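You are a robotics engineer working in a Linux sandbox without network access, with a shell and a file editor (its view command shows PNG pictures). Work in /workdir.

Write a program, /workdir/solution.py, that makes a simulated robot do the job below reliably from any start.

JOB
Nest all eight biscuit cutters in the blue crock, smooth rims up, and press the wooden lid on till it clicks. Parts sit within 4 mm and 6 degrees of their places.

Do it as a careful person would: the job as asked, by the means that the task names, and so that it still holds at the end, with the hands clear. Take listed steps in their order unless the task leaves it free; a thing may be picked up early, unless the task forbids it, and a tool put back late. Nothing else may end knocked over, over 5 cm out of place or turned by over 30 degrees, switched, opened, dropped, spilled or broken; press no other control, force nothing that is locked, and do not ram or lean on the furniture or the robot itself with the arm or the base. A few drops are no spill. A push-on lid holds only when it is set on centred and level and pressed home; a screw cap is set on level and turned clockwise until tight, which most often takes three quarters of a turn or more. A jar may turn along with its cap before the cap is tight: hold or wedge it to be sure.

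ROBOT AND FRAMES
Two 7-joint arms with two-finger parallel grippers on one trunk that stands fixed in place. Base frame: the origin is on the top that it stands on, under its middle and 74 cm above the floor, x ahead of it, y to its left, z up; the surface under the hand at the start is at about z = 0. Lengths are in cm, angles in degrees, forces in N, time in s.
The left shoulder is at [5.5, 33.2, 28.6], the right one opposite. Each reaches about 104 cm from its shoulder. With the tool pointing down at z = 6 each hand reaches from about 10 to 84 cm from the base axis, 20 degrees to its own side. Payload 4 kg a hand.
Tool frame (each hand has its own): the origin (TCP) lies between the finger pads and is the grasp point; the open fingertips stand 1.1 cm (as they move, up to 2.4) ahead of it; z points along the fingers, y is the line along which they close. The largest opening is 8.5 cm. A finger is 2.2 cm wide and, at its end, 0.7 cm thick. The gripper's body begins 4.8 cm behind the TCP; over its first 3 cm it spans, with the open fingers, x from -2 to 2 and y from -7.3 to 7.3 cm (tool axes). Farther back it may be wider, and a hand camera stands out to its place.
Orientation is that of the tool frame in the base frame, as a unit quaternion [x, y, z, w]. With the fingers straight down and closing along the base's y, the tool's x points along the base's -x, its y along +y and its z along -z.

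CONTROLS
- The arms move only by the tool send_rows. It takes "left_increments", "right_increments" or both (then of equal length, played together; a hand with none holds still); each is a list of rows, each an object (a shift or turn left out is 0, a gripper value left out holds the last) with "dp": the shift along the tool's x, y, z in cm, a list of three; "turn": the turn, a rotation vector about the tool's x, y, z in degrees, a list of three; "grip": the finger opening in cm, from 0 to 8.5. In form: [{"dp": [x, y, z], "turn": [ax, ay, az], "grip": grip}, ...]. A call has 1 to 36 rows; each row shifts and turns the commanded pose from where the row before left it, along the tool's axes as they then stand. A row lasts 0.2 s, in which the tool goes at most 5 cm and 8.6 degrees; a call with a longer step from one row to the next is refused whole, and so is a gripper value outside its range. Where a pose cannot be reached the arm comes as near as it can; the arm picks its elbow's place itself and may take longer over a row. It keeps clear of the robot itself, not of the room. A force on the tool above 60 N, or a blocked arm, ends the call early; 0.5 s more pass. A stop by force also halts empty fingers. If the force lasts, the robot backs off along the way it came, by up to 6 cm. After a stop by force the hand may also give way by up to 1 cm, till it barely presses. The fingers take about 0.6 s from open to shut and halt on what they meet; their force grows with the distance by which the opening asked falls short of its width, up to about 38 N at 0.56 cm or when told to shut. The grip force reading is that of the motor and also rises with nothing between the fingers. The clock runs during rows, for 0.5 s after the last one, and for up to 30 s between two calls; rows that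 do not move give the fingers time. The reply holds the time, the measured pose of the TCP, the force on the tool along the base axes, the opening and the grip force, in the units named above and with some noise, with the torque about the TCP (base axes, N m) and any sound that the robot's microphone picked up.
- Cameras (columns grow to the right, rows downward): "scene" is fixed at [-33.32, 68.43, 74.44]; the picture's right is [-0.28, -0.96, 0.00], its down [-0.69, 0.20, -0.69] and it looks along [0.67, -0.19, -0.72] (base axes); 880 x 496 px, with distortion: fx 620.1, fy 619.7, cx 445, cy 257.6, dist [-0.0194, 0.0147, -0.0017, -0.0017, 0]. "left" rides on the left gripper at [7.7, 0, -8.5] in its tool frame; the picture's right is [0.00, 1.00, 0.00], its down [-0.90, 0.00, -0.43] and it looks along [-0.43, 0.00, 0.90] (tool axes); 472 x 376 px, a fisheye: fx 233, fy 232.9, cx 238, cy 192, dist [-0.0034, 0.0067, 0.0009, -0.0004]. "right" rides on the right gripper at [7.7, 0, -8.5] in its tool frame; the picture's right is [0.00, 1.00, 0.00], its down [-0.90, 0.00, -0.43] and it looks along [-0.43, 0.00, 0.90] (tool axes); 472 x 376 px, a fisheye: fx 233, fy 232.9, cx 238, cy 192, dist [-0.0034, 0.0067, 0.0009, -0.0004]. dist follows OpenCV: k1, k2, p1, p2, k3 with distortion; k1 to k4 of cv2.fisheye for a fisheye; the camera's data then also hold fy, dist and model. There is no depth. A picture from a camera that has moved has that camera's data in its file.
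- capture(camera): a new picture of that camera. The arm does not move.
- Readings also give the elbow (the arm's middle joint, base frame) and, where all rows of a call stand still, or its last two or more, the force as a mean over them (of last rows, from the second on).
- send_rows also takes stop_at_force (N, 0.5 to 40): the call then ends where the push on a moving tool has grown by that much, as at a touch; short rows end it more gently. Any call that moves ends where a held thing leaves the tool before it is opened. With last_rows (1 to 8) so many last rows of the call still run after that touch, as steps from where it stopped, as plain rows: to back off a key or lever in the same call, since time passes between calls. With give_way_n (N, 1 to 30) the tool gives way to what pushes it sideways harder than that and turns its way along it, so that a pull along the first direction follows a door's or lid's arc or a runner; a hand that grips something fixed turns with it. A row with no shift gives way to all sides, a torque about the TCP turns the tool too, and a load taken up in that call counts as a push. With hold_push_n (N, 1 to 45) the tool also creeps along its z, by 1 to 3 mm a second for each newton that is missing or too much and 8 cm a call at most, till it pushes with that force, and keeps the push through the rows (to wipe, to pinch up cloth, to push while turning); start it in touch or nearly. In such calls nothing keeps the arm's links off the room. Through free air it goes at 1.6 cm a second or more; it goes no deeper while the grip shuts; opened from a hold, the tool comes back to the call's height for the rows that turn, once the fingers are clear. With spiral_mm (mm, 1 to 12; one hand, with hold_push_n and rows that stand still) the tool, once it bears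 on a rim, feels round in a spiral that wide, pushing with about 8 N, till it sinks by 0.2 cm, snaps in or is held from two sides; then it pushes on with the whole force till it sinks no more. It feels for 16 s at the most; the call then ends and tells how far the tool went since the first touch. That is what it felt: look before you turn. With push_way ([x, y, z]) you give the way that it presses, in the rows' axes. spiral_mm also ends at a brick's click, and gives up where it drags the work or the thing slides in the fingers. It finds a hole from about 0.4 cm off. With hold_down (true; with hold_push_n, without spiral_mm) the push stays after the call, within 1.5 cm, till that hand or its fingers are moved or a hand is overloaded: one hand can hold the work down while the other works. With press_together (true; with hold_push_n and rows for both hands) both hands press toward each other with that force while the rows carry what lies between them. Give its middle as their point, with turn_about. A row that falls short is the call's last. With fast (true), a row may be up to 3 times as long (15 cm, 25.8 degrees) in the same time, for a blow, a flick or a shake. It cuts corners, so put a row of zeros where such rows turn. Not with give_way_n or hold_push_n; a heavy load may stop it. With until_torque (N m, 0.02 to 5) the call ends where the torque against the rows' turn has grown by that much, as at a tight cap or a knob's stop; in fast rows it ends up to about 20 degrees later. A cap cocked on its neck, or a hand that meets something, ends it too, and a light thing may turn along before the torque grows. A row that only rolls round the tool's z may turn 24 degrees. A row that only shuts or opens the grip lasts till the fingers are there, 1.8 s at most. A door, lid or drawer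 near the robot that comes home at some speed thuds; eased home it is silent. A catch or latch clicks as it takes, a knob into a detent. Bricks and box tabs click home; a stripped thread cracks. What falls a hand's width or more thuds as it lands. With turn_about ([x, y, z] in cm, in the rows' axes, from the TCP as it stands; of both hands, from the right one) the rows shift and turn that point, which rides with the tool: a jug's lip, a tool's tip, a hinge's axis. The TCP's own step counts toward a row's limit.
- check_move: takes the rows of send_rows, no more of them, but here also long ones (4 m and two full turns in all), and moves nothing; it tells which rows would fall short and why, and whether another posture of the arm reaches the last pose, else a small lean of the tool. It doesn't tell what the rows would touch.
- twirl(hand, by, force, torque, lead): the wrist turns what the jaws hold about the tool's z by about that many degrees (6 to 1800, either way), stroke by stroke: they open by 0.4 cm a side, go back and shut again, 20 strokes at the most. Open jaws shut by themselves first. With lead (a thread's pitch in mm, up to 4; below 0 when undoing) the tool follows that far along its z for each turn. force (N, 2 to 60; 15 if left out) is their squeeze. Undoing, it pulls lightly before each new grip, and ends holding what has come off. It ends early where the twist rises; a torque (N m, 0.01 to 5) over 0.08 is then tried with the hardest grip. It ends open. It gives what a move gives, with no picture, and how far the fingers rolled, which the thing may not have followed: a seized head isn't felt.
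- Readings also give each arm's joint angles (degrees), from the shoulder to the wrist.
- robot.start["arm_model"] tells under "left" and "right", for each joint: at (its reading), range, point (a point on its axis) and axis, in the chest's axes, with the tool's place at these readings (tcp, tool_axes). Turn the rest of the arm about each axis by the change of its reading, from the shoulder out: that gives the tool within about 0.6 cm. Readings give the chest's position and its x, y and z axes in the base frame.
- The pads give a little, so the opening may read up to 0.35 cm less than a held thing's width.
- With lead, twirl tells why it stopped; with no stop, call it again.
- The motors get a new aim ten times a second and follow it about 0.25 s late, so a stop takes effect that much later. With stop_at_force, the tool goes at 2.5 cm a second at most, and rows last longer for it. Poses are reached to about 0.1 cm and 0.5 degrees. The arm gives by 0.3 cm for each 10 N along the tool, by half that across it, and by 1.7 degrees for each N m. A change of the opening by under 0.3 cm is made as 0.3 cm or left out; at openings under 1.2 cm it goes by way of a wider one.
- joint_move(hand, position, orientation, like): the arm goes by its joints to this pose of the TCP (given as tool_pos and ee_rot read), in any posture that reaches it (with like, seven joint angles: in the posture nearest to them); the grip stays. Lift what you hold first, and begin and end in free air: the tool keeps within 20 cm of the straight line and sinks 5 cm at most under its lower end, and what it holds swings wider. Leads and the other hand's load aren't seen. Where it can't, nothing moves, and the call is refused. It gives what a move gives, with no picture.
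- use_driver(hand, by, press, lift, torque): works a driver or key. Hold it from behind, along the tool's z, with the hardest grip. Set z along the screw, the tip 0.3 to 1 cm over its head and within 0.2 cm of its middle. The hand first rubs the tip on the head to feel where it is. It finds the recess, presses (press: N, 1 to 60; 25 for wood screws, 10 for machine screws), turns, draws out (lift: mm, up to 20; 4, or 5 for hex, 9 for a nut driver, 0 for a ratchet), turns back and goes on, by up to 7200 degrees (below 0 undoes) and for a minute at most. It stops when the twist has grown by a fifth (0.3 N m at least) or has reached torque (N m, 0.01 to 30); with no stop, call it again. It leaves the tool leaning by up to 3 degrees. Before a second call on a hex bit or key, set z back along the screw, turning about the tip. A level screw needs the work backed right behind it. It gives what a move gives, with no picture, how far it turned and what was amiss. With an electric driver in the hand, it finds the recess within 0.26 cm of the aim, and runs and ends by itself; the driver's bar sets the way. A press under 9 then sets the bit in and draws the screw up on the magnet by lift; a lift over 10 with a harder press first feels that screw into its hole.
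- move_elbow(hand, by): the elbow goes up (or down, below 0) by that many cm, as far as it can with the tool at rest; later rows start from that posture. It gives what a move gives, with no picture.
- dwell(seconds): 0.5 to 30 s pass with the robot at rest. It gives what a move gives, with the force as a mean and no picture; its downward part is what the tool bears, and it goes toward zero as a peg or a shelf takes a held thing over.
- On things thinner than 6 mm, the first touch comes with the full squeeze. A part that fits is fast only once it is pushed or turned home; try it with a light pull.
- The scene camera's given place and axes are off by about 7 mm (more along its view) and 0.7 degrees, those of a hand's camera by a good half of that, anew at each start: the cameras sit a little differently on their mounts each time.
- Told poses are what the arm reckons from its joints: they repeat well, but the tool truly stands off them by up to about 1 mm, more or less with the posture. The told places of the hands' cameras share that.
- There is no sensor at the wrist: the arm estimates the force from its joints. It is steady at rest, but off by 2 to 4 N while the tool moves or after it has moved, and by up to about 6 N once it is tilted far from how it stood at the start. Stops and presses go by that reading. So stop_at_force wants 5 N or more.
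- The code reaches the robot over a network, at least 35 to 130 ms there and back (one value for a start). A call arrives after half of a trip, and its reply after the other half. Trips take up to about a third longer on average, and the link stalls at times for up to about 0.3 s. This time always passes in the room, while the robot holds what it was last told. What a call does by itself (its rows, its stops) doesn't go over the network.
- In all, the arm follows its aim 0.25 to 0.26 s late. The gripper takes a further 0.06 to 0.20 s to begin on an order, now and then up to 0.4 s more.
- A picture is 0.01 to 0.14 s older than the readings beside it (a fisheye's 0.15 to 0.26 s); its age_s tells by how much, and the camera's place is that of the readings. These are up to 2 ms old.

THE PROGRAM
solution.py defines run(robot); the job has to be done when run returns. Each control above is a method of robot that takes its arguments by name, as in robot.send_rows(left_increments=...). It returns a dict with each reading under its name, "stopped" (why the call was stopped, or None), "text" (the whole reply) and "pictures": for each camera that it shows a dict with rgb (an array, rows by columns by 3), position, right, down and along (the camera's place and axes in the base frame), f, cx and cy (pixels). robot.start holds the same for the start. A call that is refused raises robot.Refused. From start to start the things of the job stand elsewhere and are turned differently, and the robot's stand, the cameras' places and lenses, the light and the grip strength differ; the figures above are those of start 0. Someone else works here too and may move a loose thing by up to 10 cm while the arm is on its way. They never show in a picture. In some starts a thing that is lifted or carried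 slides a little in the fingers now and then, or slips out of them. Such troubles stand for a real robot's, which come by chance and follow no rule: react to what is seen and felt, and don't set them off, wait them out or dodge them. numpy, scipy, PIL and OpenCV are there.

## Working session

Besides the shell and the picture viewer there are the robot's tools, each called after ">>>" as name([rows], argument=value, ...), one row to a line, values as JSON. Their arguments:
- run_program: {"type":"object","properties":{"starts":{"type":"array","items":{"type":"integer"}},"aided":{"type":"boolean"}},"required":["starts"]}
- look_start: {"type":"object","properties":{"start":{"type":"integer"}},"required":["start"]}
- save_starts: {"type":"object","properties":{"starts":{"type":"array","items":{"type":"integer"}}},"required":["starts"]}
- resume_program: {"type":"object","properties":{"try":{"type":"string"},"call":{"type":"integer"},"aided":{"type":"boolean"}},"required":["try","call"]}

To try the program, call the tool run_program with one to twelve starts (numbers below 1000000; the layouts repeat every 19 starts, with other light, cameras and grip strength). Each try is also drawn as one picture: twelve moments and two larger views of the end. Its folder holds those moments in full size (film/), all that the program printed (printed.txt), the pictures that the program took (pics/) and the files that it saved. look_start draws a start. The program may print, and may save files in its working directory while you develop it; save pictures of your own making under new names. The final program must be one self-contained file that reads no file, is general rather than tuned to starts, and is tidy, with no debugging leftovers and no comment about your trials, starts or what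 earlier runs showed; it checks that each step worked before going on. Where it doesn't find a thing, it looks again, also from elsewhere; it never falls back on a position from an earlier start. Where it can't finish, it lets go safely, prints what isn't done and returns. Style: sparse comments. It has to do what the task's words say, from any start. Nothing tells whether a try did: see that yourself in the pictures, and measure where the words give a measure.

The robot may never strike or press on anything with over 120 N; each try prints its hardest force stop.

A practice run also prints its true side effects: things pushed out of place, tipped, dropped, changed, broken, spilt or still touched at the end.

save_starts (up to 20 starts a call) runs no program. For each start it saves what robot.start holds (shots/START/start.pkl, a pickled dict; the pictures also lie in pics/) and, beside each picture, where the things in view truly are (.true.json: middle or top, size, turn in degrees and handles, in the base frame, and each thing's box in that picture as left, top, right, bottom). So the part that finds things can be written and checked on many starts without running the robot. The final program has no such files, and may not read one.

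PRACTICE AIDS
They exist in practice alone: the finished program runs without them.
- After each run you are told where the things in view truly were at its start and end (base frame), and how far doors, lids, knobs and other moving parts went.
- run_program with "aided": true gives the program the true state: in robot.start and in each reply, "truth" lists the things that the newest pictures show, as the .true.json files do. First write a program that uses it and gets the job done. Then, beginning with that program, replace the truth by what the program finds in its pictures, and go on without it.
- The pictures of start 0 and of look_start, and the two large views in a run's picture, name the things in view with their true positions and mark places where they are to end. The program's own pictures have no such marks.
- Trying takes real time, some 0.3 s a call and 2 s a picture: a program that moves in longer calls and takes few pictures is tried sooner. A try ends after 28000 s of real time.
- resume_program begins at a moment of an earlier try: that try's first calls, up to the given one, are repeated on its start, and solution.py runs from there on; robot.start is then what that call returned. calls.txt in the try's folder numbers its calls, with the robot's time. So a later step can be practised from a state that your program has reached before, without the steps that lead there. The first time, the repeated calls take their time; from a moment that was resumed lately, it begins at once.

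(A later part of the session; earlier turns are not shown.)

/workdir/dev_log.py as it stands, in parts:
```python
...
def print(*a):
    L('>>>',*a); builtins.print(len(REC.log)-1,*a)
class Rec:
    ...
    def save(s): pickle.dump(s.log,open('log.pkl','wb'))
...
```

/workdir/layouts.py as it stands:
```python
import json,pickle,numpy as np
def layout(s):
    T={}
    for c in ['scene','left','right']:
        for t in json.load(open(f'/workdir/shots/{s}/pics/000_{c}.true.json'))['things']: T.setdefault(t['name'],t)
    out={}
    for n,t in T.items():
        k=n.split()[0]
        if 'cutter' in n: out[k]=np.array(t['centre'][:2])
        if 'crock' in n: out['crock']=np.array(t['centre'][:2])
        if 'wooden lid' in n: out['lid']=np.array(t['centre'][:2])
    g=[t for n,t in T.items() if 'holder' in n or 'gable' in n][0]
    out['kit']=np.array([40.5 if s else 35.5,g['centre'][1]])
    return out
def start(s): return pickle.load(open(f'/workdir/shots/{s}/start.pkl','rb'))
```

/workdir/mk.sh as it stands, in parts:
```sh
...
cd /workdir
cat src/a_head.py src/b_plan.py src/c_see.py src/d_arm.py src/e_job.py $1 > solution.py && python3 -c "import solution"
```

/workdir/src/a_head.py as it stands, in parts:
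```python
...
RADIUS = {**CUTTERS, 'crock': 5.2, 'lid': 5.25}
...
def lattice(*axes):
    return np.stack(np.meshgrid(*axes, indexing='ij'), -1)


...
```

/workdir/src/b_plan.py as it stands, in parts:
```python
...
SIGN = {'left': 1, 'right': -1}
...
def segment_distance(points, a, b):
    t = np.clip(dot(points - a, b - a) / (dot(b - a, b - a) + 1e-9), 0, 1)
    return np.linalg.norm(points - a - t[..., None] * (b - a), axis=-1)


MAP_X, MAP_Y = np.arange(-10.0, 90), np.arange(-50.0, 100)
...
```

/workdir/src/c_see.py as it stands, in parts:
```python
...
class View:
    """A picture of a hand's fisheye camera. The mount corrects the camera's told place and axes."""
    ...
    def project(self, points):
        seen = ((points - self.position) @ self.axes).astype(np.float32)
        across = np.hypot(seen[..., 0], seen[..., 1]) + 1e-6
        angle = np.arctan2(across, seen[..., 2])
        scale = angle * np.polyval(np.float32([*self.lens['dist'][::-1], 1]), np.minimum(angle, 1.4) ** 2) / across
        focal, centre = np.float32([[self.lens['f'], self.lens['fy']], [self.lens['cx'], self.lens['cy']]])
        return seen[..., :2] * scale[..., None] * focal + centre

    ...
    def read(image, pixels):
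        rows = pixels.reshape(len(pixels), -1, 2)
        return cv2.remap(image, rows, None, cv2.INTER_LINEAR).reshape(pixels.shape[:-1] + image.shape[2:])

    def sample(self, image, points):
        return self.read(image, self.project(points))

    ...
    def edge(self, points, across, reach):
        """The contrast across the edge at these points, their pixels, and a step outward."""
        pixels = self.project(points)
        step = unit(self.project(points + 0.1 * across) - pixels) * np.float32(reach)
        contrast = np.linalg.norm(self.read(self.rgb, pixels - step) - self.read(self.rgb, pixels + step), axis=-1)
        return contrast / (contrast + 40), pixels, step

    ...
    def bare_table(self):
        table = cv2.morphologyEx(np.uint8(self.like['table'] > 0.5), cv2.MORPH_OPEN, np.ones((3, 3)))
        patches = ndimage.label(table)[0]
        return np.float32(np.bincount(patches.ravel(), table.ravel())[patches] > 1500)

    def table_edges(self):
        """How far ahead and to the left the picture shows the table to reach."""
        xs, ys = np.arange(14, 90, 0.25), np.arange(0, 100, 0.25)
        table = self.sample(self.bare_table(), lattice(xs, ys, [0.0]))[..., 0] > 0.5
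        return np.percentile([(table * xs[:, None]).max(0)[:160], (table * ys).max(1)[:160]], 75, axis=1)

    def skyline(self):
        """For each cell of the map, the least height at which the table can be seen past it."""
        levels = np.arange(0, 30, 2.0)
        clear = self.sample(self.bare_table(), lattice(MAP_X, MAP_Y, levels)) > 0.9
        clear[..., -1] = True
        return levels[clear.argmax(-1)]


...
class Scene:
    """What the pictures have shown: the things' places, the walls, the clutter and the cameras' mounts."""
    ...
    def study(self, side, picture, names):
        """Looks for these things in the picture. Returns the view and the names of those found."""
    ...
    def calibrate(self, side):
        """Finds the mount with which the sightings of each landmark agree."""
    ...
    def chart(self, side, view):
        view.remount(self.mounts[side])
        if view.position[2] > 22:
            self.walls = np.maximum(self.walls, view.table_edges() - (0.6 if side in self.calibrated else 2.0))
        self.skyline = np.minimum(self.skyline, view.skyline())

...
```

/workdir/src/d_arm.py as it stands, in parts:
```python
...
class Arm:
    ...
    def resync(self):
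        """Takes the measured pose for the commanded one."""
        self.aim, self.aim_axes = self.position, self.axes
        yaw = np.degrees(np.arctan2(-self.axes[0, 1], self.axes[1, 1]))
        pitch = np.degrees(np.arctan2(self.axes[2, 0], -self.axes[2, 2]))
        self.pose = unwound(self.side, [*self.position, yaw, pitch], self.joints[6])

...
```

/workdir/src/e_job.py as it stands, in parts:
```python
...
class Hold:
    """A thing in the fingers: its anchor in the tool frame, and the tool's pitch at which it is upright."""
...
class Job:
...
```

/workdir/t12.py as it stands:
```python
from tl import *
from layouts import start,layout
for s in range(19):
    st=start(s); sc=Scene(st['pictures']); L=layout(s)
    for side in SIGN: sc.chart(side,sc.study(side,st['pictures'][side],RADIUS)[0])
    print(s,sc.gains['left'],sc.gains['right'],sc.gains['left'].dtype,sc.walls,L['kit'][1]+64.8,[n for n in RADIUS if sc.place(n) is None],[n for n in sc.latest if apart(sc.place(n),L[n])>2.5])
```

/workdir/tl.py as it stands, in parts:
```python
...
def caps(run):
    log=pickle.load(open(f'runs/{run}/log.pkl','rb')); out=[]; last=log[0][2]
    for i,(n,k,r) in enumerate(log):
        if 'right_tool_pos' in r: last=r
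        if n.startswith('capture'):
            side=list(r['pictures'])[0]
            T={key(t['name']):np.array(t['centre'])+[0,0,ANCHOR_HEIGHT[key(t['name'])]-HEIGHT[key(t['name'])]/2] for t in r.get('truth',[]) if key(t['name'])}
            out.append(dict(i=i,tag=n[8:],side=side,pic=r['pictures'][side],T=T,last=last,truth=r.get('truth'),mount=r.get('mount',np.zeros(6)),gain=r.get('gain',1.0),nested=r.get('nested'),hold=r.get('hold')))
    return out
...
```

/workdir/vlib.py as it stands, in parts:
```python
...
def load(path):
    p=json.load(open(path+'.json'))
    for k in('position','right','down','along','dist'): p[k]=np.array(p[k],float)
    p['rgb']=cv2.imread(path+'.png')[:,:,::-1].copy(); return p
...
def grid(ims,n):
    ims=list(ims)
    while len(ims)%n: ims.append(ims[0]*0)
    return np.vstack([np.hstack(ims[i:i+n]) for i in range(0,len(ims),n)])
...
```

```bash
cd /workdir && for r in 19 27 32 37; do echo == $r; grep -E "HELD (grasp|over)" runs/008_start$r/dev.txt | cut -c11-160; done
```

```text
== 19
 grasp white [-0.01  0.02 -0.16] [-0.   -0.06  0.02] -0.0 s0.48 [-0.02 -0.08  0.09] 1.5 s0.51 true [-0.18 -0.01 -0.  ] 0
 over white [-0.01  0.02 -0.16] [ 0.03 -0.07  0.03] 0.0 s0.48 [ 0.01 -0.08  0.11] 1.2 s0.51 true [-0.14 -0.02  0.05] 0
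 grasp teal [-0.04  0.08  0.23] [-0.07 -0.01 -0.02] 0.0 s0.50 [-0.09 -0.01  0.04] 0.8 s0.50 true [-0.12 -0.2   0.  ] 0
 over teal [-0.04  0.08  0.23] [-0.06 -0.03 -0.  ] 0.0 s0.52 [-0.05 -0.03 -0.  ] 0.1 s0.52 true [-0.09 -0.2   0.  ] 0
 grasp green [ 0.08 -0.02  0.73] [ 0.    0.09 -0.14] 0.0 s0.43 [-0.02  0.09 -0.1 ] 0.7 s0.45 true [ 0.14 -0.05 -0.12] 0
 over green [ 0.08 -0.02  0.73] [-0.03  0.04 -0.04] 0.0 s0.46 [-0.04  0.04 -0.05] 0.3 s0.46 true [ 0.14 -0.02 -0.11] 0
 grasp yellow [0.   0.02 0.59] [0.   0.04 0.09] -0.0 s0.55 [0.02 0.04 0.07] -0.4 s0.55 true [ 0.08 -0.06 -0.  ] 0
 over yellow [0.   0.02 0.59] [0.01 0.02 0.05] -0.0 s0.55 [-0.    0.02  0.09] -0.8 s0.55 true [ 0.06 -0.08 -0.02] 0
 grasp orange [ 0.04 -0.    1.01] [-0.07  0.04  0.03] 0.0 s0.40 [-0.07  0.04  0.05] 0.2 s0.40 true [ 0.08 -0.05 -0.05] 0
 over orange [ 0.04 -0.    1.01] [-0.07  0.03  0.08] 0.0 s0.39 [-0.07  0.03  0.08] 0.0 s0.39 true [ 0.06 -0.09 -0.05] 0
 grasp red [0.02 0.   0.9 ] [0.01 0.02 0.03] 0.0 s0.51 [0.01 0.02 0.03] 0.0 s0.51 true [-0.02 -0.14  0.  ] 0
 over red [0.02 0.   0.9 ] [-0.04  0.02  0.1 ] 0.0 s0.51 [-0.04  0.02  0.1 ] -0.2 s0.51 true [ 0.07 -0.05 -0.02] 1
 grasp pink [-0.01 -0.01  0.97] [-0.13  0.06  0.12] 0.0 s0.51 [-0.13  0.06  0.12] 0.0 s0.51 true [ 0.06 -0.02  0.  ] 0
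 over pink [-0.01 -0.01  0.97] [-0.04  0.07  0.1 ] 0.0 s0.51 [-0.03  0.08  0.04] -1.1 s0.51 true [ 0.06 -0.05  0.03] 0
 grasp purple [0.05 0.03 1.37] [-0.13  0.05  0.19] -0.0 s0.46 [-0.22  0.04  0.25] -2.6 s0.47 true [ 0.15 -0.05 -0.09] 0
 over purple [0.05 0.03 1.37] [-0.03  0.02  0.02] 0.0 s0.51 [-0.03  0.02  0.02] 0.3 s0.51 true [ 0.08 -0.05 -0.1 ] 0
 grasp lid [0.   0.   2.96] [-0.01  0.05 -0.  ] -0.0 s0.25 [ 0.01  0.06 -0.02] 1.8 s0.26 true [ 0.07 -0.01 -0.  ] 0
 over lid [0.   0.   2.96] [-0.07  0.05 -0.01] 0.0 s0.36 [-0.03  0.05  0.  ] 3.9 s0.36 true [ 0.02 -0.06 -0.  ] 0
== 27
 grasp white [-0.01  0.01  0.09] [ 0.06 -0.03 -0.2 ] 0.0 s0.53 [ 0.04 -0.03 -0.13] 1.4 s0.54 true [ 0.07 -0.09  0.02] 0
 over white [-0.01  0.01  0.09] [ 0.04  0.03 -0.17] 0.0 s0.49 [0.01 0.05 0.01] 4.0 s0.51 true [-0.04 -0.08  0.02] 0
 grasp teal [-0.04 -0.04  0.45] [ 0.04  0.05 -0.05] -0.0 s0.46 [ 0.04  0.05 -0.06] -0.3 s0.46 true [ 0.1  -0.06  0.06] 0
 over teal [-0.04 -0.04  0.45] [ 0.12  0.08 -0.06] -0.0 s0.48 [ 0.12  0.08 -0.09] -1.2 s0.48 true [0.02 0.02 0.07] 0
 grasp green [-0.02  0.02  0.36] [-0.05 -0.   -0.1 ] 0.0 s0.46 [-0.07  0.   -0.07] 0.4 s0.47 true [-0.12 -0.06  0.  ] 0
 over green [-0.02  0.02  0.36] [-0.01  0.01 -0.13] 0.0 s0.49 [-0.01  0.01 -0.13] -0.0 s0.49 true [-0.08 -0.01  0.04] 0
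 grasp yellow [-0.06  0.02  0.81] [-0.11 -0.05  0.03] 0.0 s0.46 [-0.11 -0.05  0.02] -0.6 s0.46 true [-0.01 -0.11 -0.  ] 0
 over yellow [-0.06  0.02  0.81] [-0.02 -0.01 -0.05] 0.0 s0.53 [ 0.03  0.02 -0.16] -1.0 s0.52 true [ 0.   -0.07  0.02] 0
 grasp orange [-0.02 -0.04  0.74] [ 0.01  0.02 -0.08] 0.0 s0.38 [ 0.02  0.01 -0.07] 0.8 s0.38 true [-0.07 -0.07 -0.  ] 0
 over orange [-0.02 -0.04  0.74] [ 0.06  0.03 -0.14] 0.0 s0.41 [ 0.05  0.02 -0.12] 0.3 s0.41 true [-0.15 -0.01 -0.03] 0
 grasp red [ 0.01 -0.01  1.12] [-0.   -0.01 -0.09] 0.0 s0.38 [ 0.01 -0.   -0.07] 2.6 s0.38 true [ 0.03 -0.05  0.01] 0
 over red [ 0.01 -0.01  1.12] [ 0.01 -0.01 -0.02] -0.0 s0.44 [ 0.01 -0.01 -0.02] -0.0 s0.44 true [ 0.03 -0.02  0.08] 0
 grasp pink [-0.18 -0.05  1.39] [ 0.05  0.03 -0.07] 0.0 s0.32 [ 0.11  0.02 -0.13] 5.5 s0.32 true [0.05 0.05 0.04] 0
 grasp pink [-0.01  0.01  1.05] [-0.17  0.09  0.11] -0.0 s0.45 [-0.62  0.03  0.71] 6.8 s0.46 true [-0.11 -0.06 -0.  ] 0
 over pink [-0.01  0.01  1.05] [ 0.01  0.04 -0.06] 0.0 s0.47 [ 0.04  0.05 -0.11] -1.0 s0.47 true [-0.09 -0.04 -0.07] 0
 grasp purple [-0.18  0.01  1.39] [-0.11 -0.01 -0.04] 0.0 s0.36 [-0.21 -0.01  0.15] 10.8 s0.41 true [-0.02 -0.03 -0.01] 0
 over purple [-0.18  0.01  1.39] [-0.13 -0.01  0.03] 0.0 s0.34 [-0.05 -0.01 -0.08] -3.1 s0.34 true [ 0.01 -0.08 -0.02] 0
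 grasp lid [0.01 0.02 2.93] [ 0.03 -0.01 -0.01] 0.0 s0.30 [ 0.02 -0.02 -0.06] -1.6 s0.30 true [ 0.12 -0.07  0.  ] 0
 over lid [0.01 0.02 2.93] [-0.03 -0.1   0.  ] 0.0 s0.34 [-0.04 -0.09 -0.05] -1.7 s0.35 true [ 0.12 -0.12 -0.01] 0
== 32
 grasp white [-0.06  0.05  0.18] [ 0.05  0.03 -0.14] -0.0 s0.58 [0.08 0.04 0.02] 5.3 s0.61 true [-0.03  0.05 -0.02] 0
 over white [-0.06  0.05  0.18] [-0.  -0.  -0.1] -0.0 s0.56 [ 0.    0.   -0.02] 2.2 s0.57 true [ 0.    0.02 -0.01] 0
 grasp teal [ 0.05 -0.01  0.28] [ 0.03  0.13 -0.08] 0.0 s0.46 [ 0.01  0.13 -0.04] 1.3 s0.47 true [-0.06  0.02 -0.01] 0
 over teal [ 0.05 -0.01  0.28] [ 0.02  0.04 -0.09] 0.0 s0.51 [ 0.03  0.05 -0.14] -0.8 s0.51 true [-0.07  0.1  -0.01] 0
 grasp green [0.09 0.05 0.68] [-0.06 -0.03 -0.01] 0.0 s0.40 [-0.05 -0.03 -0.03] -0.1 s0.40 true [-0.02 -0.04  0.01] 0
 over green [0.09 0.05 0.68] [-0.12 -0.15  0.2 ] -0.0 s0.37 [-0.19 -0.18  0.29] 1.5 s0.38 true [ 0.06 -0.11 -0.03] 0
 grasp yellow [-0.03 -0.02  0.74] [-0.07 -0.11  0.03] -0.0 s0.52 [ 0.02 -0.16 -0.11] -0.9 s0.52 true [ 0.02  0.02 -0.  ] 0
 over yellow [-0.03 -0.02  0.74] [ 0.02 -0.1  -0.08] -0.0 s0.50 [ 0.03 -0.09 -0.11] -0.5 s0.51 true [ 0.06 -0.04  0.03] 0
 grasp orange [-0.01  0.02  0.97] [-0.06 -0.02 -0.05] -0.0 s0.47 [-0.05 -0.02 -0.06] -0.2 s0.47 true [ 0.02 -0.07 -0.01] 0
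 over orange [-0.01  0.02  0.97] [-0.1  -0.05 -0.03] -0.0 s0.47 [-0.08 -0.05 -0.07] -0.6 s0.47 true [-0.02 -0.09 -0.06] 0
 grasp red [0.02 0.01 1.25] [-0.07 -0.18  0.06] 0.0 s0.38 [-0.05 -0.18 -0.01] -1.8 s0.42 true [ 0.02 -0.03 -0.02] 0
 grasp red [ 0.05 -0.02  1.24] [-0.09  0.03  0.09] 0.0 s0.42 [-0.07  0.02  0.05] -0.8 s0.42 true [ 0.08 -0.06 -0.06] 0
 over red [ 0.05 -0.02  1.24] [-0.18  0.05  0.21] 0.0 s0.40 [-0.14  0.04  0.13] -1.5 s0.42 true [ 0.09 -0.05 -0.1 ] 0
 grasp pink [0.06 0.01 1.28] [-0.33 -0.12  0.52] -0.0 s0.30 [-0.91 -0.02  1.26] 2.4 s0.31 true [ 0.04 -0.03 -0.03] 0
 over pink [0.06 0.01 1.28] [-0.38  0.08  0.43] 0.0 s0.36 [-0.44  0.1   0.52] 2.3 s0.37 true [ 0.04 -0.11 -0.07] 1
 grasp purple [0.03 0.05 1.28] [-0.28 -0.13  0.31] 0.0 s0.51 [-0.28 -0.13  0.31] -0.8 s0.51 true [ 0.04 -0.08 -0.01] 0
 over purple [0.03 0.05 1.28] [-0.15 -0.09  0.19] -0.0 s0.44 [-0.17 -0.09  0.22] -0.6 s0.44 true [ 0.06 -0.12  0.03] 1
 grasp lid [0.01 0.02 2.93] [-0.02 -0.04  0.01] 0.0 s0.35 [-0.03 -0.04  0.  ] -0.6 s0.35 true [ 0.02 -0.03  0.01] 0
 over lid [0.01 0.02 2.93] [-0.08 -0.03  0.01] -0.0 s0.52 [-0.08 -0.03  0.04] 0.5 s0.52 true [-0.01 -0.02 -0.09] 0
== 37
 grasp white [ 0.02 -0.02 -0.14] [-0.02 -0.11 -0.02] 0.0 s0.51 [-0.04 -0.11  0.02] 1.0 s0.53 true [ 0.02  0.01 -0.  ] 0
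 over white [ 0.02 -0.02 -0.14] [ 0.02 -0.1  -0.03] 0.0 s0.56 [ 0.02 -0.1  -0.02] 0.4 s0.56 true [-0.01 -0.07 -0.04] 0
 grasp teal [0.01 0.02 0.21] [ 0.02 -0.12 -0.04] -0.0 s0.47 [-0.02 -0.1   0.02] 0.7 s0.47 true [-0.08 -0.05 -0.  ] 0
 over teal [0.01 0.02 0.21] [ 0.03 -0.15 -0.09] 0.0 s0.50 [ 0.03 -0.15 -0.1 ] -0.3 s0.50 true [-0.11 -0.05 -0.01] 0
 grasp green [-0.    0.06  0.58] [-0.19 -0.01  0.24] -0.0 s0.47 [-0.15 -0.    0.17] -0.7 s0.47 true [-0.   -0.01  0.  ] 0
 over green [-0.    0.06  0.58] [-0.09 -0.03  0.1 ] -0.0 s0.44 [-0.06 -0.01  0.05] -0.9 s0.45 true [-0.07 -0.05 -0.03] 0
 grasp yellow [ 0.01 -0.01  0.86] [ 0.18 -0.    0.02] -0.0 s0.28 [0.15 0.   0.06] 0.2 s0.28 true [ 0.1   0.05 -0.03] 0
 over yellow [ 0.01 -0.01  0.86] [ 0.03 -0.03  0.12] 0.0 s0.44 [ 0.03 -0.02  0.14] 0.4 s0.44 true [0.01 0.05 0.03] 0
 grasp orange [-0.01  0.05  0.98] [-0.07  0.    0.01] -0.0 s0.39 [-0.11  0.02  0.06] 0.6 s0.40 true [-0.01  0.    0.  ] 0
 over orange [-0.01  0.05  0.98] [-0.11 -0.09  0.14] 0.0 s0.39 [-0.08 -0.09  0.1 ] -0.2 s0.39 true [-0.01  0.01  0.03] 0
 grasp red [0.03 0.   0.89] [-0.03  0.03  0.03] -0.0 s0.43 [-0.05  0.02  0.06] 0.6 s0.43 true [-0.11  0.01  0.  ] 0
 over red [0.03 0.   0.89] [ 0.04  0.   -0.07] 0.0 s0.43 [ 0.04  0.01 -0.07] -0.3 s0.42 true [-0.11 -0.01  0.06] 0
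 grasp pink [-0.04  0.03  1.39] [-0.15 -0.03  0.11] 0.0 s0.36 [-0.15 -0.03  0.11] 0.5 s0.36 true [-0.02  0.02  0.01] 0
 over pink [-0.04  0.03  1.39] [-0.46  0.14  0.59] 0.0 s0.44 [-1.23  0.1   1.47] 2.9 s0.46 true [-0.03 -0.02  0.03] 0
 grasp purple [-0.02 -0.04  1.06] [-0.23  0.08  0.24] -0.0 s0.37 [-0.12  0.06  0.12] 1.7 s0.37 true [-0.03  0.06 -0.  ] 0
 over purple [-0.02 -0.04  1.06] [-0.06  0.05  0.08] 0.0 s0.44 [-0.3   0.07  0.27] -2.6 s0.44 true [-0.05  0.04  0.05] 0
 grasp lid [-0.02 -0.03  2.95] [-0.02  0.07  0.07] 0.0 s0.40 [-0.03  0.07  0.04] -0.7 s0.40 true [-0.12  0.03  0.01] 0
 over lid [-0.02 -0.03  2.95] [-0.05  0.06  0.06] 0.0 s0.44 [-0.04  0.06  0.04] -0.6 s0.44 true [-0.06 -0.   -0.04] 0
```

```bash
cd /workdir && grep -n -B14 -A32 "red slipped" runs/008_start32/dev.txt | cut -c1-230; cat > t13.py <<'EOF'
from tl import *
for run,ids in(('008_start34',(7,10,13,19)),):
    save('v/a.png',grid([c['pic']['rgb'] for c in caps(run) if c['i'] in ids]+[pickle.load(open(f'runs/{run}/log.pkl','rb'))[0][2]['pictures'][s]['rgb'] for s in SIGN],3))
EOF
python3 t13.py
```

```text
154-164  249.6 l nest/move                    [31.81 45.82 11.13] ph -20 [ -6  21   0 131  32  38  47] w 5.85 F [0.8, 0.7, 0.6]    
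155-      see 166 [-0.24 -0.17 -0.25  0.07  0.28  0.08] [74.15 65.15] red[-0.15 -0.  ] crock[-0.    0.05]
156-      NEST orange True [-0.05  0.  ] z 3.92 s 0.47 c 0.86 true [0.  0.  0.4]
157-167  252.3 l pick/grip                    [31.81 45.82 11.13] ph -20 [ -6  21   0 131  32  38  47] w 5.55 F [0.9, 0.6, 0.7]    
158-168  255.6 l pick/travel/swing            [17.16 38.34 11.84] ph -40 [-38  30   0 130  -5  60  -3] w 5.52 F [-0.7, 0.3, 0.0]    
159-      see 170 [-0.25 -0.18 -0.25  0.05  0.3   0.09] [74.15 65.15] red[-0.1  -0.05] pink[-0.09  0.06]
160-171  258.4 l pick/move                    [19.01 40.14  7.58] ph -40 [-38  38   1 126  -6  55  -2] w 5.52 F [-1.2, 0.0, 0.1]    
161-      see 173 [-0.25 -0.18 -0.25  0.05  0.3   0.09] [74.15 65.15] 
162-174  261.1 l pick/move                    [18.98 40.17  6.27] ph -40 [-38  40   1 126  -6  53  -1] w 5.52 F [-0.2, 1.3, 0.8]    
163-175  263.1 l pick/move                    [19.04 40.21  4.06] ph -40 [-38  44   1 126  -6  50  -1] w 5.52 F [-0.5, 0.3, 0.8]    
164-176  264.7 l pick/grip                    [19.05 40.22  4.09] ph -40 [-38  44   1 126  -6  50  -1] w 4.23 F [-0.3, 0.1, 0.9]    
165-      see 178 [-0.25 -0.18 -0.25  0.05  0.3   0.09] [74.15 65.15] 
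166-      HELD grasp red [0.02 0.01 1.25] [-0.07 -0.18  0.06] 0.0 s0.38 [-0.05 -0.18 -0.01] -1.8 s0.42 true [ 0.02 -0.03 -0.02] 0
167-179  267.4 l pick/move                    [19.05 40.21  7.1 ] ph -40 [-38  39   1 126  -6  54  -2] w 0.84 F [-1.9, 1.1, 0.1] | red [ 2.22 -0.53  2.06] t0  stopped in row 4 (left hand): the held thing left the tool; the command
168:>>> Trouble: red slipped out of the fingers
169-180  268.8 l back_off/grip                [19.05 40.21  7.1 ] ph -40 [-38  39   1 126  -6  54  -2] w 1.59 F [-1.8, 1.0, 0.1]    
170-181  270.3 l back_off/move                [19.04 40.18  9.46] ph -40 [-37  35   1 126  -6  59  -2] w 1.59 F [-2.3, 1.2, -0.3]    
171-182  278.0 l pick/search/look_over/travel/swing [23.02 39.14 20.03] ph 0 [-20 -10   1 137   0  52 136] w 1.59 F [0.1, -0.1, -0.1]    
172-      see 184 [-0.23 -0.18 -0.26  0.04  0.26  0.07] [74.15 65.15] red[0.04 0.11] lid[ 0.01 -0.06] pink[-0.07  0.09] crock[-0.05  0.01]
173-185  280.6 l pick/grip                    [23.01 39.14 20.02] ph 0 [-20 -10   1 137   0  52 136] w 5.61 F [0.0, 0.0, 0.0]    
174-186  288.2 l pick/travel/swing            [17.14 39.07 11.86] ph -40 [-38  30   1 129  -5  61  -2] w 5.61 F [-0.9, 0.6, 1.0]    
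175-      see 188 [-0.23 -0.18 -0.26  0.04  0.27  0.06] [74.15 65.15] red[-0.03 -0.02] pink[-0.08  0.04]
176-189  291.0 l pick/move                    [18.83 40.8   7.58] ph -40 [-38  38   2 126  -5  56  -1] w 5.61 F [-1.2, 0.4, 0.9]    
177-      see 191 [-0.23 -0.18 -0.26  0.04  0.27  0.06] [74.15 65.15] 
178-192  293.8 l pick/move                    [18.84 40.8   6.27] ph -40 [-38  40   1 126  -5  53   0] w 5.61 F [-1.0, 0.1, -0.2]    
179-193  295.8 l pick/move                    [18.95 40.85  4.06] ph -40 [-38  44   1 126  -6  50   0] w 5.61 F [-1.9, 0.8, 0.4]    
180-194  296.9 l pick/grip                    [18.95 40.87  4.06] ph -40 [-38  44   1 126  -6  50   0] w 0.0 F [-1.6, 1.3, 1.3]    
181->>> Trouble: the fingers missed red
182-195  297.9 l back_off/grip                [18.95 40.87  4.06] ph -40 [-38  44   1 126  -6  50   0] w 0.81 F [-1.7, 1.1, 0.8]    
183-196  300.0 l back_off/move                [18.93 40.8   9.49] ph -40 [-38  35   2 126  -5  59  -1] w 0.81 F [-0.2, 0.1, 0.2]    
184-197  301.4 l pick/grip                    [18.95 40.82  9.48] ph -40 [-38  35   2 126  -5  59  -1] w 5.55 F [-0.4, -0.2, 0.3]    
185-198  302.4 l pick/travel/swing            [17.05 38.98 11.88] ph -40 [-38  30   2 130  -5  60  -1] w 5.55 F [-0.2, 0.8, -0.3]    
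186-      see 200 [-0.23 -0.18 -0.26  0.04  0.27  0.06] [74.15 65.15] red[-0.02 -0.  ] pink[-0.05  0.01]
187-201  304.7 l pick/grip                    [17.06 39.   11.86] ph -40 [-38  30   2 129  -5  60  -1] w 5.55 F [0.0, 0.6, -0.3]    
188-202  307.3 l pick/travel/swing            [17.51 32.8  11.83] ph -40 [  5  30   0 131   2  60   0] w 5.55 F [0.0, 2.1, 0.2]    
189-      see 204 [-0.23 -0.18 -0.26  0.04  0.27  0.06] [74.15 65.15] red[-0.11  0.05]
190-205  310.3 l pick/move                    [19.96 32.55  7.6 ] ph -40 [  5  38   0 127   2  55   0] w 5.55 F [-1.0, 1.2, 1.3]    
191-      see 207 [-0.23 -0.18 -0.26  0.04  0.27  0.06] [74.15 65.15] 
192-208  313.1 l pick/move                    [19.96 32.55  6.31] ph -40 [  5  40   0 128   2  52   0] w 5.55 F [0.1, 2.0, 1.1]    
193-209  315.0 l pick/move                    [19.94 32.53  4.1 ] ph -40 [  5  44   0 128   2  48   0] w 5.55 F [0.9, 2.2, -0.1]    
194-210  316.7 l pick/grip                    [19.94 32.53  4.1 ] ph -40 [  5  44   0 128   2  48   0] w 4.23 F [0.7, 2.1, 0.0]    
195-      see 212 [-0.23 -0.18 -0.26  0.04  0.27  0.06] [74.15 65.15] 
196-      HELD grasp red [ 0.05 -0.02  1.24] [-0.09  0.03  0.09] 0.0 s0.42 [-0.07  0.02  0.05] -0.8 s0.42 true [ 0.08 -0.06 -0.06] 0
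197-213  319.4 l pick/move                    [19.92 32.53  7.11] ph -40 [  5  39   0 128   2  54   0] w 4.23 F [0.0, 0.4, -0.5] | red [ 0.1  -0.06 -0.07] t0   
198-214  320.7 l pick/move                    [19.97 32.56  9.62] ph -40 [  5  35   0 127   2  58   0] w 4.23 F [-0.1, 1.5, -0.7] | red [ 0.07 -0.02 -0.03] t0   
199-215  322.6 l nest/line_up/travel/swing    [31.83 41.82 12.34] ph -40 [ -8  40   0 103  10  77  10] w 4.23 F [0.0, -0.2, -0.5] | red [ 0.12  0.03 -0.05] t0   
200-      see 217 [-0.24 -0.18 -0.26  0.04  0.27  0.07] [74.15 65.15] crock[ 0.01 -0.02]
```

View /workdir/v/a.png

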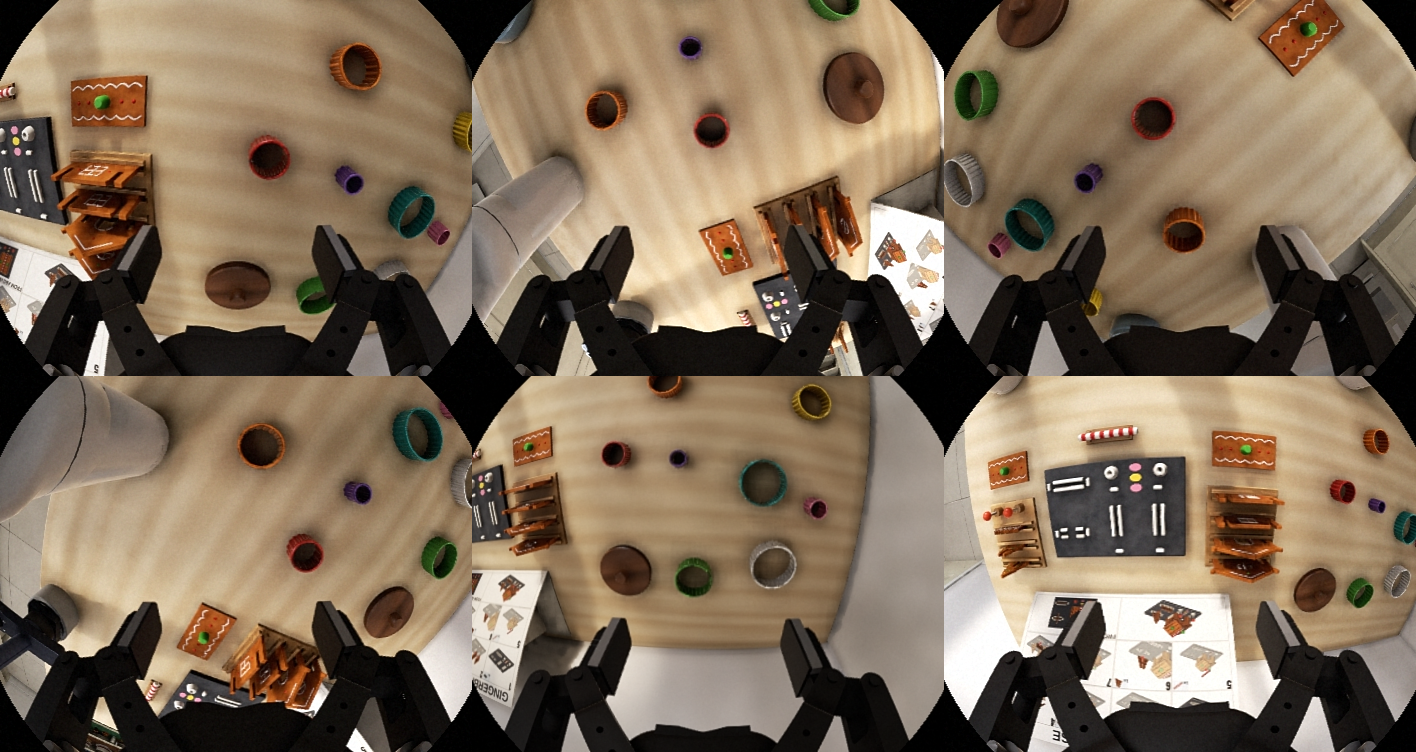

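```bash
cd /workdir && cat > ev.py <<'EOF'
import pickle,sys,glob,numpy as np
from scipy.spatial.transform import Rotation
np.set_printoptions(precision=2,suppress=True,linewidth=200)
def key(n): return 'crock' if 'crock' in n else 'lid' if 'wooden lid' in n else n.split()[0] if 'cutter' in n else None
for run in sorted(glob.glob(f'runs/{sys.argv[1]}*')):
    log=pickle.load(open(run+'/log.pkl','rb')); T={}; rel=None; held=None; print('==',run,len(log)); tcp=None
    for i,(n,k,r) in enumerate(log):
        side=k.get('hand') or k.get('camera') or ('left' if 'left_increments' in k else 'right' if 'right_increments' in k else None)
        H=r.get('hold'); h=H['name'] if H else None
        if h!=held: rel=None
        if side and side+'_tool_pos' in r: tcp=np.array(r[side+'_tool_pos']); R=Rotation.from_quat(r[side+'_ee_rot']).as_matrix()
        for t in r.get('truth',[]):
            m=key(t['name'])
            if not m: continue
            c=np.array(t['centre'])
            if m==h and tcp is not None and not n.startswith(('capture','dwell')):
                q=(c-tcp)@R
                if rel is not None and (np.linalg.norm(q-rel[0])>0.22 or abs(t['tilt']-rel[1])>1): print('  slide',i,n,m,q-rel[0],'tilt',t['tilt'],'w',r[side+'_width'])
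                rel=q,t['tilt']
            elif m!=h and m in T and T[m][2]!='held' and np.linalg.norm(c-T[m][0])>0.5: print('  moved',T[m][1],i,n,m,T[m][0],c,'tilt',t['tilt'],'tcp',tcp)
            T[m]=c,i,'held' if m==h or (m in T and T[m][2]=='held' and not n.startswith('capture')) else ''
        held=h
EOF
python3 ev.py 008
cat > t13.py <<'EOF'
from tl import *
st=pickle.load(open(f'runs/008_start34/log.pkl','rb'))[0][2]; sc=Scene(st['pictures']); ims=[]
for s in SIGN:
    v=View(st['pictures'][s],np.zeros(6),sc.gains[s]); print(v.table_edges())
    g=lattice(np.arange(90,0,-0.25),np.arange(90,-20,-0.25),[0.0])[:,:,0]
    ims+=[np.uint8(v.sample(v.rgb,g).clip(0,255)),np.uint8(np.dstack([v.sample(v.bare_table(),g)*255]*3))]
save('v/a.png',grid(ims,2))
EOF
python3 t13.py
```

```text
== runs/008_start19 264
== runs/008_start27 306
  slide 195 joint_move:set_down/travel/swing pink [-0.05 -0.09 -0.01] tilt 9 w 3.44
  slide 196 joint_move:set_down/travel/swing pink [-0.    0.03  0.05] tilt 0 w 3.44
  moved 235 236 send_rows:pick/move purple [22.5 39.9  1.6] [21.9 44.9  1.6] tilt 0 tcp [22.55 39.56  7.79]
  moved 236 237 dwell:pick/look purple [21.9 44.9  1.6] [21.8 45.5  1.6] tilt 0 tcp [22.55 39.56  7.79]
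== runs/008_start29 127
== runs/008_start32 312
  moved 188 189 send_rows:pick/move red [18.4 40.3  1.6] [19.3 32.6  1.6] tilt 0 tcp [18.83 40.8   7.58]
== runs/008_start34 495
== runs/008_start37 264
[78.31 75.5 ]
[73.06 64.31]
```

View /workdir/v/a.png

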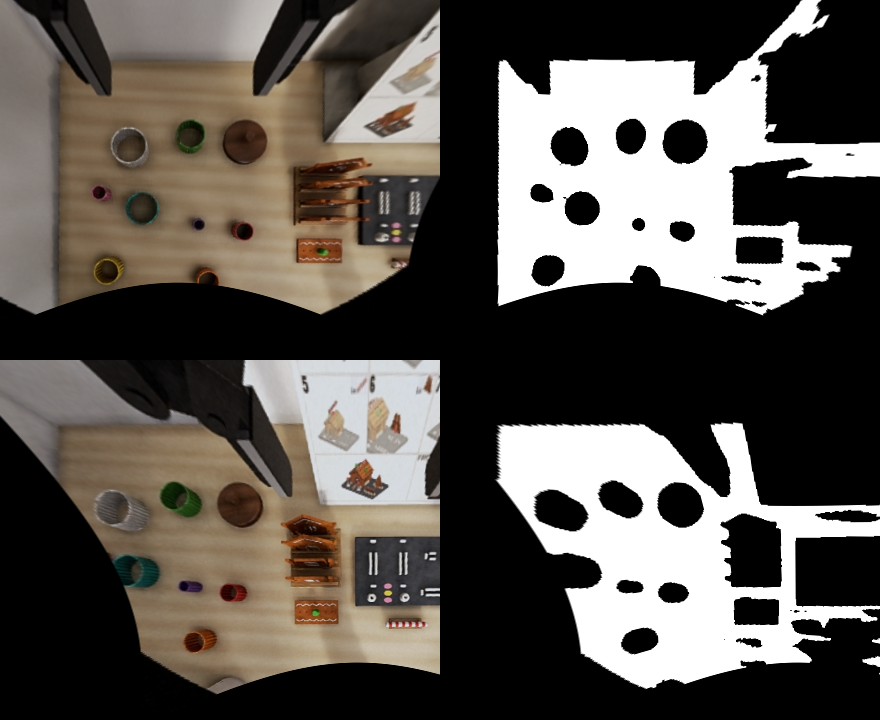

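```bash
cd /workdir && python3 - <<'EOF'
s=open('src/c_see.py').read()
old=s[s.index("    def table_edges(self):"):s.index("    def skyline(self):")]
new='''    def table_edges(self):
        """How far ahead and to the left the picture shows the table to end in a long straight edge."""
        xs, ys = np.arange(10, 100, 0.25), np.arange(0, 110, 0.25)
        table = self.sample(self.bare_table(), lattice(xs, ys, [0.0]))[..., 0] > 0.5
        edges = []
        for ends in ((table * xs[:, None]).max(0), (table * ys).max(1)):
            straight = (abs(ends[:, None] - ends) < 0.3).sum(1) > 40
            edges.append((ends * straight).max())
        return np.array(edges)

'''
s=s.replace(old,new)
open('src/c_see.py','w').write(s)
EOF
python3 t12.py | cut -c1-120 | awk '{$2=$3=$4=$5=$6=$7="";print}'
cat > t14.py <<'EOF'
from tl import *
from layouts import layout
import glob
for run in sorted(glob.glob('runs/008*')):
    run=run[5:]; n=int(run.split('start')[1])%19; true=np.array([68 if n==0 else 73,layout(n)['kit'][1]+64.8])
    E=np.array([[*(View(c['pic'],c['mount'],c['gain']).table_edges()-true),c['pic']['position'][2]] for c in caps(run)[:60]])
    print(run,'high',E[E[:,2]>22,:2].max(0),'all',E[:,:2].max(0))
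EOF
python3 t14.py
cat > replay.py <<'EOF'
from tl import *
class Fake:
    Refused=KeyError
    def __init__(s,start): s.start=start
def replay(run,upto=10**9):
    log=pickle.load(open(f'runs/{run}/log.pkl','rb')); J=Job(Fake(log[0][2])); views=[]
    for i,(n,k,r) in enumerate(log[:upto+1]):
        if i==0: continue
        if 'right_tool_pos' in r:
            for a in J.arms.values(): a.read(r); a.resync()
        J.nested=r['nested']; J.hold=r['hold'] and Hold(**r['hold'])
        if J.hold: J.scene.latest.pop(J.hold.name,None)
        for m in J.nested: J.scene.latest.pop(m,None)
        if n.startswith('capture'):
            side=k['camera']; J.arm=J.arms[side]
            v,f=J.scene.study(side,r['pictures'][side],[m for m in RADIUS if m not in J.nested and not (J.hold and m==J.hold.name)])
            views.append(v)
            if side not in J.scene.calibrated and len(views)>=3: J.scene.calibrate(side)
            J.scene.chart(side,v)
    return J
def showmap(J,name='v/a.png'):
    room=J.room(); im=cv2.applyColorMap(np.uint8(room.clutter*9),cv2.COLORMAP_JET)[...,::-1]; sk=cv2.applyColorMap(np.uint8(J.scene.skyline*9),cv2.COLORMAP_JET)[...,::-1]
    out=[]
    for m in(im,sk):
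        m=cv2.resize(np.ascontiguousarray(m),None,fx=4,fy=4,interpolation=cv2.INTER_NEAREST)
        for n,c in room.cylinders.items(): cv2.circle(m,(int((c[1]-MAP_Y[0])*4+2),int((c[0]-MAP_X[0])*4+2)),int(c[2]*4),(255,255,255),1)
        out.append(m[::-1,::-1])
    save(name,grid(out,2))
if __name__=='__main__':
    J=replay(sys.argv[1],int(sys.argv[2])); showmap(J); print(J.scene.walls)
EOF
python3 replay.py 008_start29 125
```

```text
0       float32 [67.25 79. ] 81.0 ['crock'] []
1       float32 [71.75 48.75] 51.0 ['white'] []
2       float32 [72.75 54. ] 56.0 [] []
3       float32 [73. 44.5] 46.0 [] []
4       float32 [73.25 45.5 ] 46.0 [] []
5       float32 [71.75 44. ] 46.0 [] []
6       ] float32 [73.5 44.25] 46.0 [] []
7       float32 [72.75 44.25] 46.0 [] []
8       float32 [73. 54.75] 56.0 [] []
9       float32 [73.5 45. ] 46.0 ['white'] []
10       float32 [72.25 49.25] 51.0 [] []
11       float32 [73.5 44.25] 46.0 [] []
12       float32 [72.75 43.75] 46.0 [] []
13       float32 [72.75 65.5 ] 66.0 [] []
14       ] float32 [72.5 44. ] 46.0 [] []
15       float32 [72.75 74.25] 76.0 ['crock'] []
16       float32 [72. 45.] 46.0 [] []
17       float32 [71.75 44. ] 46.0 [] []
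18       1.03] float32 [72.5 74.75] 76.0 ['white', 'teal', 'yellow'] []
008_start19 high [1.   0.25] all [1.25 0.25]
008_start27 high [ 1.   -0.25] all [1.5 0. ]
008_start29 high [1.25 0.  ] all [1.25 0.  ]
008_start32 high [1.75 0.25] all [1.75 0.25]
008_start34 high [ 1.75 -0.25] all [ 1.75 -0.25]
008_start37 high [2.75 1.  ] all [2.75 1.  ]
[72.5 50.4]
```

View /workdir/v/a.png

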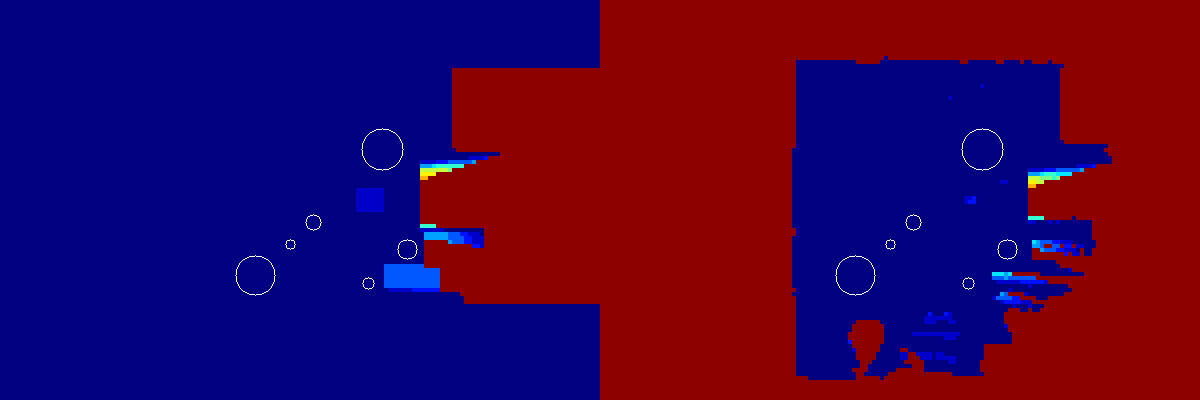

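```bash
cd /workdir && cat > t13.py <<'EOF'
from tl import *
ims=[]
for run,i in(('008_start29',10),('008_start29',13),('008_start32',10),('008_start37',10),('008_start27',10),('008_start19',10)):
    c=min(caps(run),key=lambda c:abs(c['i']-i)); v=View(c['pic'],c['mount'],c['gain'])
    im=np.uint8(v.rgb.clip(0,255)); m=v.bare_table()>0.5; im[m]=im[m]*[0.6,0.8,1.0]+[0,0,0]; ims.append(im)
save('v/a.png',grid(ims,3))
EOF
python3 t13.py
```

```text
(no output)
```

View /workdir/v/a.png

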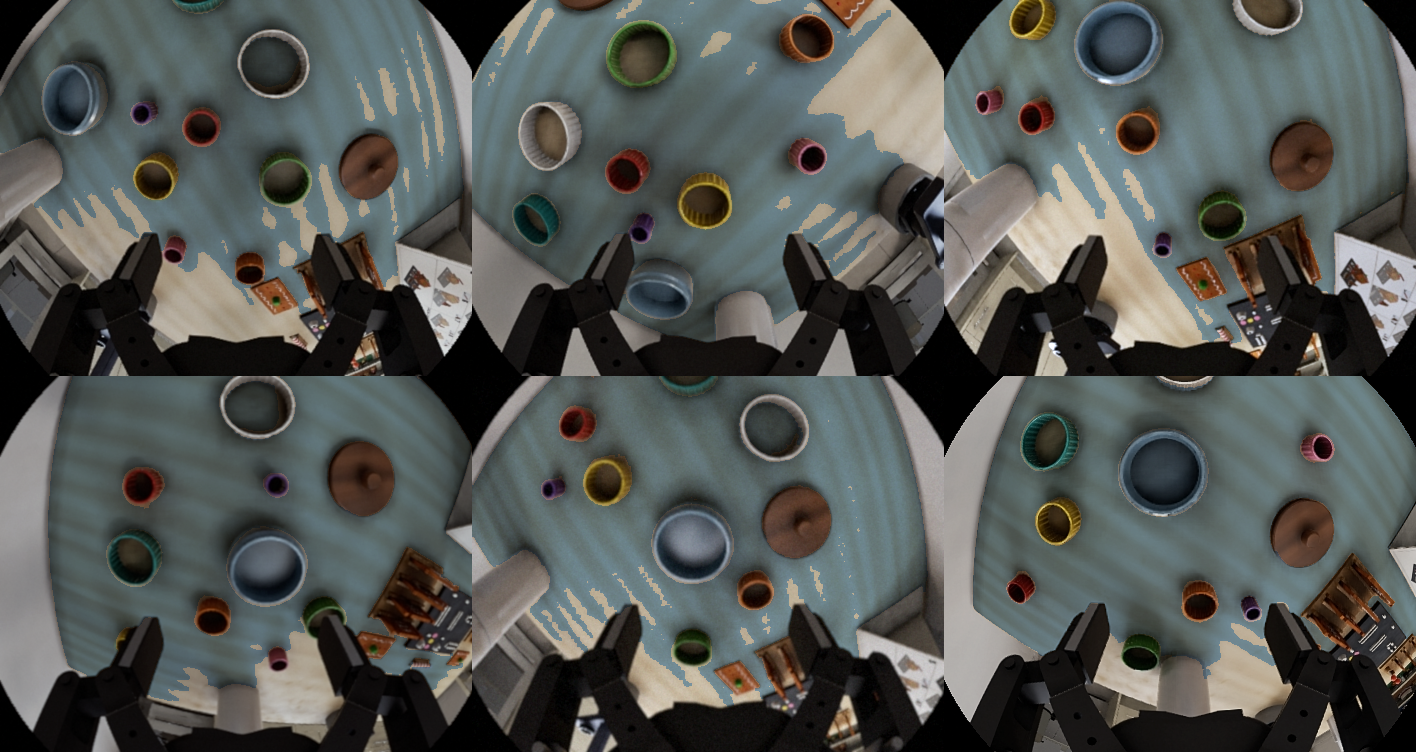

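```bash
cd /workdir && cat > t15.py <<'EOF'
from tl import *
from layouts import layout,start
import glob
def feats(v,P):
    sm=cv2.GaussianBlur(v.rgb,(0,0),0.7); px=v.project(P); ok=(px[:,0]>5)&(px[:,0]<467)&(px[:,1]>5)&(px[:,1]<215)&(np.hypot(*(px-[238,192]).T)<235)
    c=v.read(sm,px[ok][None])[0] if ok.any() else np.zeros((0,3)); r,g,b=np.log(c+10).T
    raw=v.read(v.lens['rgb'].astype(np.float32),px[ok][None])[0][:,1] if ok.any() else np.zeros(0)
    return np.stack([c.max(1),(r-g)/2**.5,(r+g-2*b)/6**.5,raw],1)
views=[]
for s in range(19):
    st=start(s); sc=Scene(st['pictures'])
    views+=[(s,View(st['pictures'][k],np.zeros(6),sc.gains[k])) for k in SIGN]
for run in sorted(glob.glob('runs/008*')):
    run=run[5:]; views+=[(int(run.split('start')[1])%19,View(c['pic'],c['mount'],c['gain'])) for c in caps(run)[:3]]
T=[];W=[]
for s,v in views:
    L=layout(s); ky=L['kit'][1]; far=68 if s==0 else 73
    P=lattice(np.arange(14,far-2,1.0),np.arange(ky+16,ky+63,1.0),[0.0]).reshape(-1,3)
    for n in RADIUS:
        if n in L: P=P[segment_distance(np.array([*L[n],2.0]),P,v.position)>RADIUS[n]+3]
    P=np.vstack([P,lattice(np.arange(8,16,0.7),np.arange(max(ky-30,-20),min(ky+10,20),0.7),[0.0]).reshape(-1,3)])
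    T.append(feats(v,P))
    W.append(feats(v,np.vstack([lattice([far+1.0],np.arange(ky+10,ky+63,1.0),np.arange(1.5,14,1.0)).reshape(-1,3),lattice(np.arange(14,far,1.0),[ky+65.0],np.arange(1.5,14,1.0)).reshape(-1,3)])))
T=np.vstack(T);W=np.vstack(W); pickle.dump((T,W),open('tw.pkl','wb'))
def plot(ix,iy,y0,y1):
    im=np.zeros((400,560,3),np.uint8)
    for D,ch in((T,1),(W,0)):
        h=np.histogram2d(D[:,iy],D[:,ix],[400,560],[[y0,y1],[0,280]])[0]; im[...,ch]=np.uint8(np.clip(np.log1p(cv2.GaussianBlur(h,(0,0),1)*5)*80,0,255))[::-1]
    for y in np.arange(y0,y1,0.1): r=int(399-(y-y0)/(y1-y0)*400); im[r,:,2]=255; cv2.putText(im,'%.1f'%y,(0,r),0,0.4,(255,255,255))
    im[:,::100,2]=255
    return im
save('v/a.png',grid([plot(0,2,-0.2,0.6),plot(0,1,-0.1,0.3),plot(3,2,-0.2,0.6),plot(3,1,-0.1,0.3)],2))
EOF
python3 t15.py
```

```text
(no output)
```

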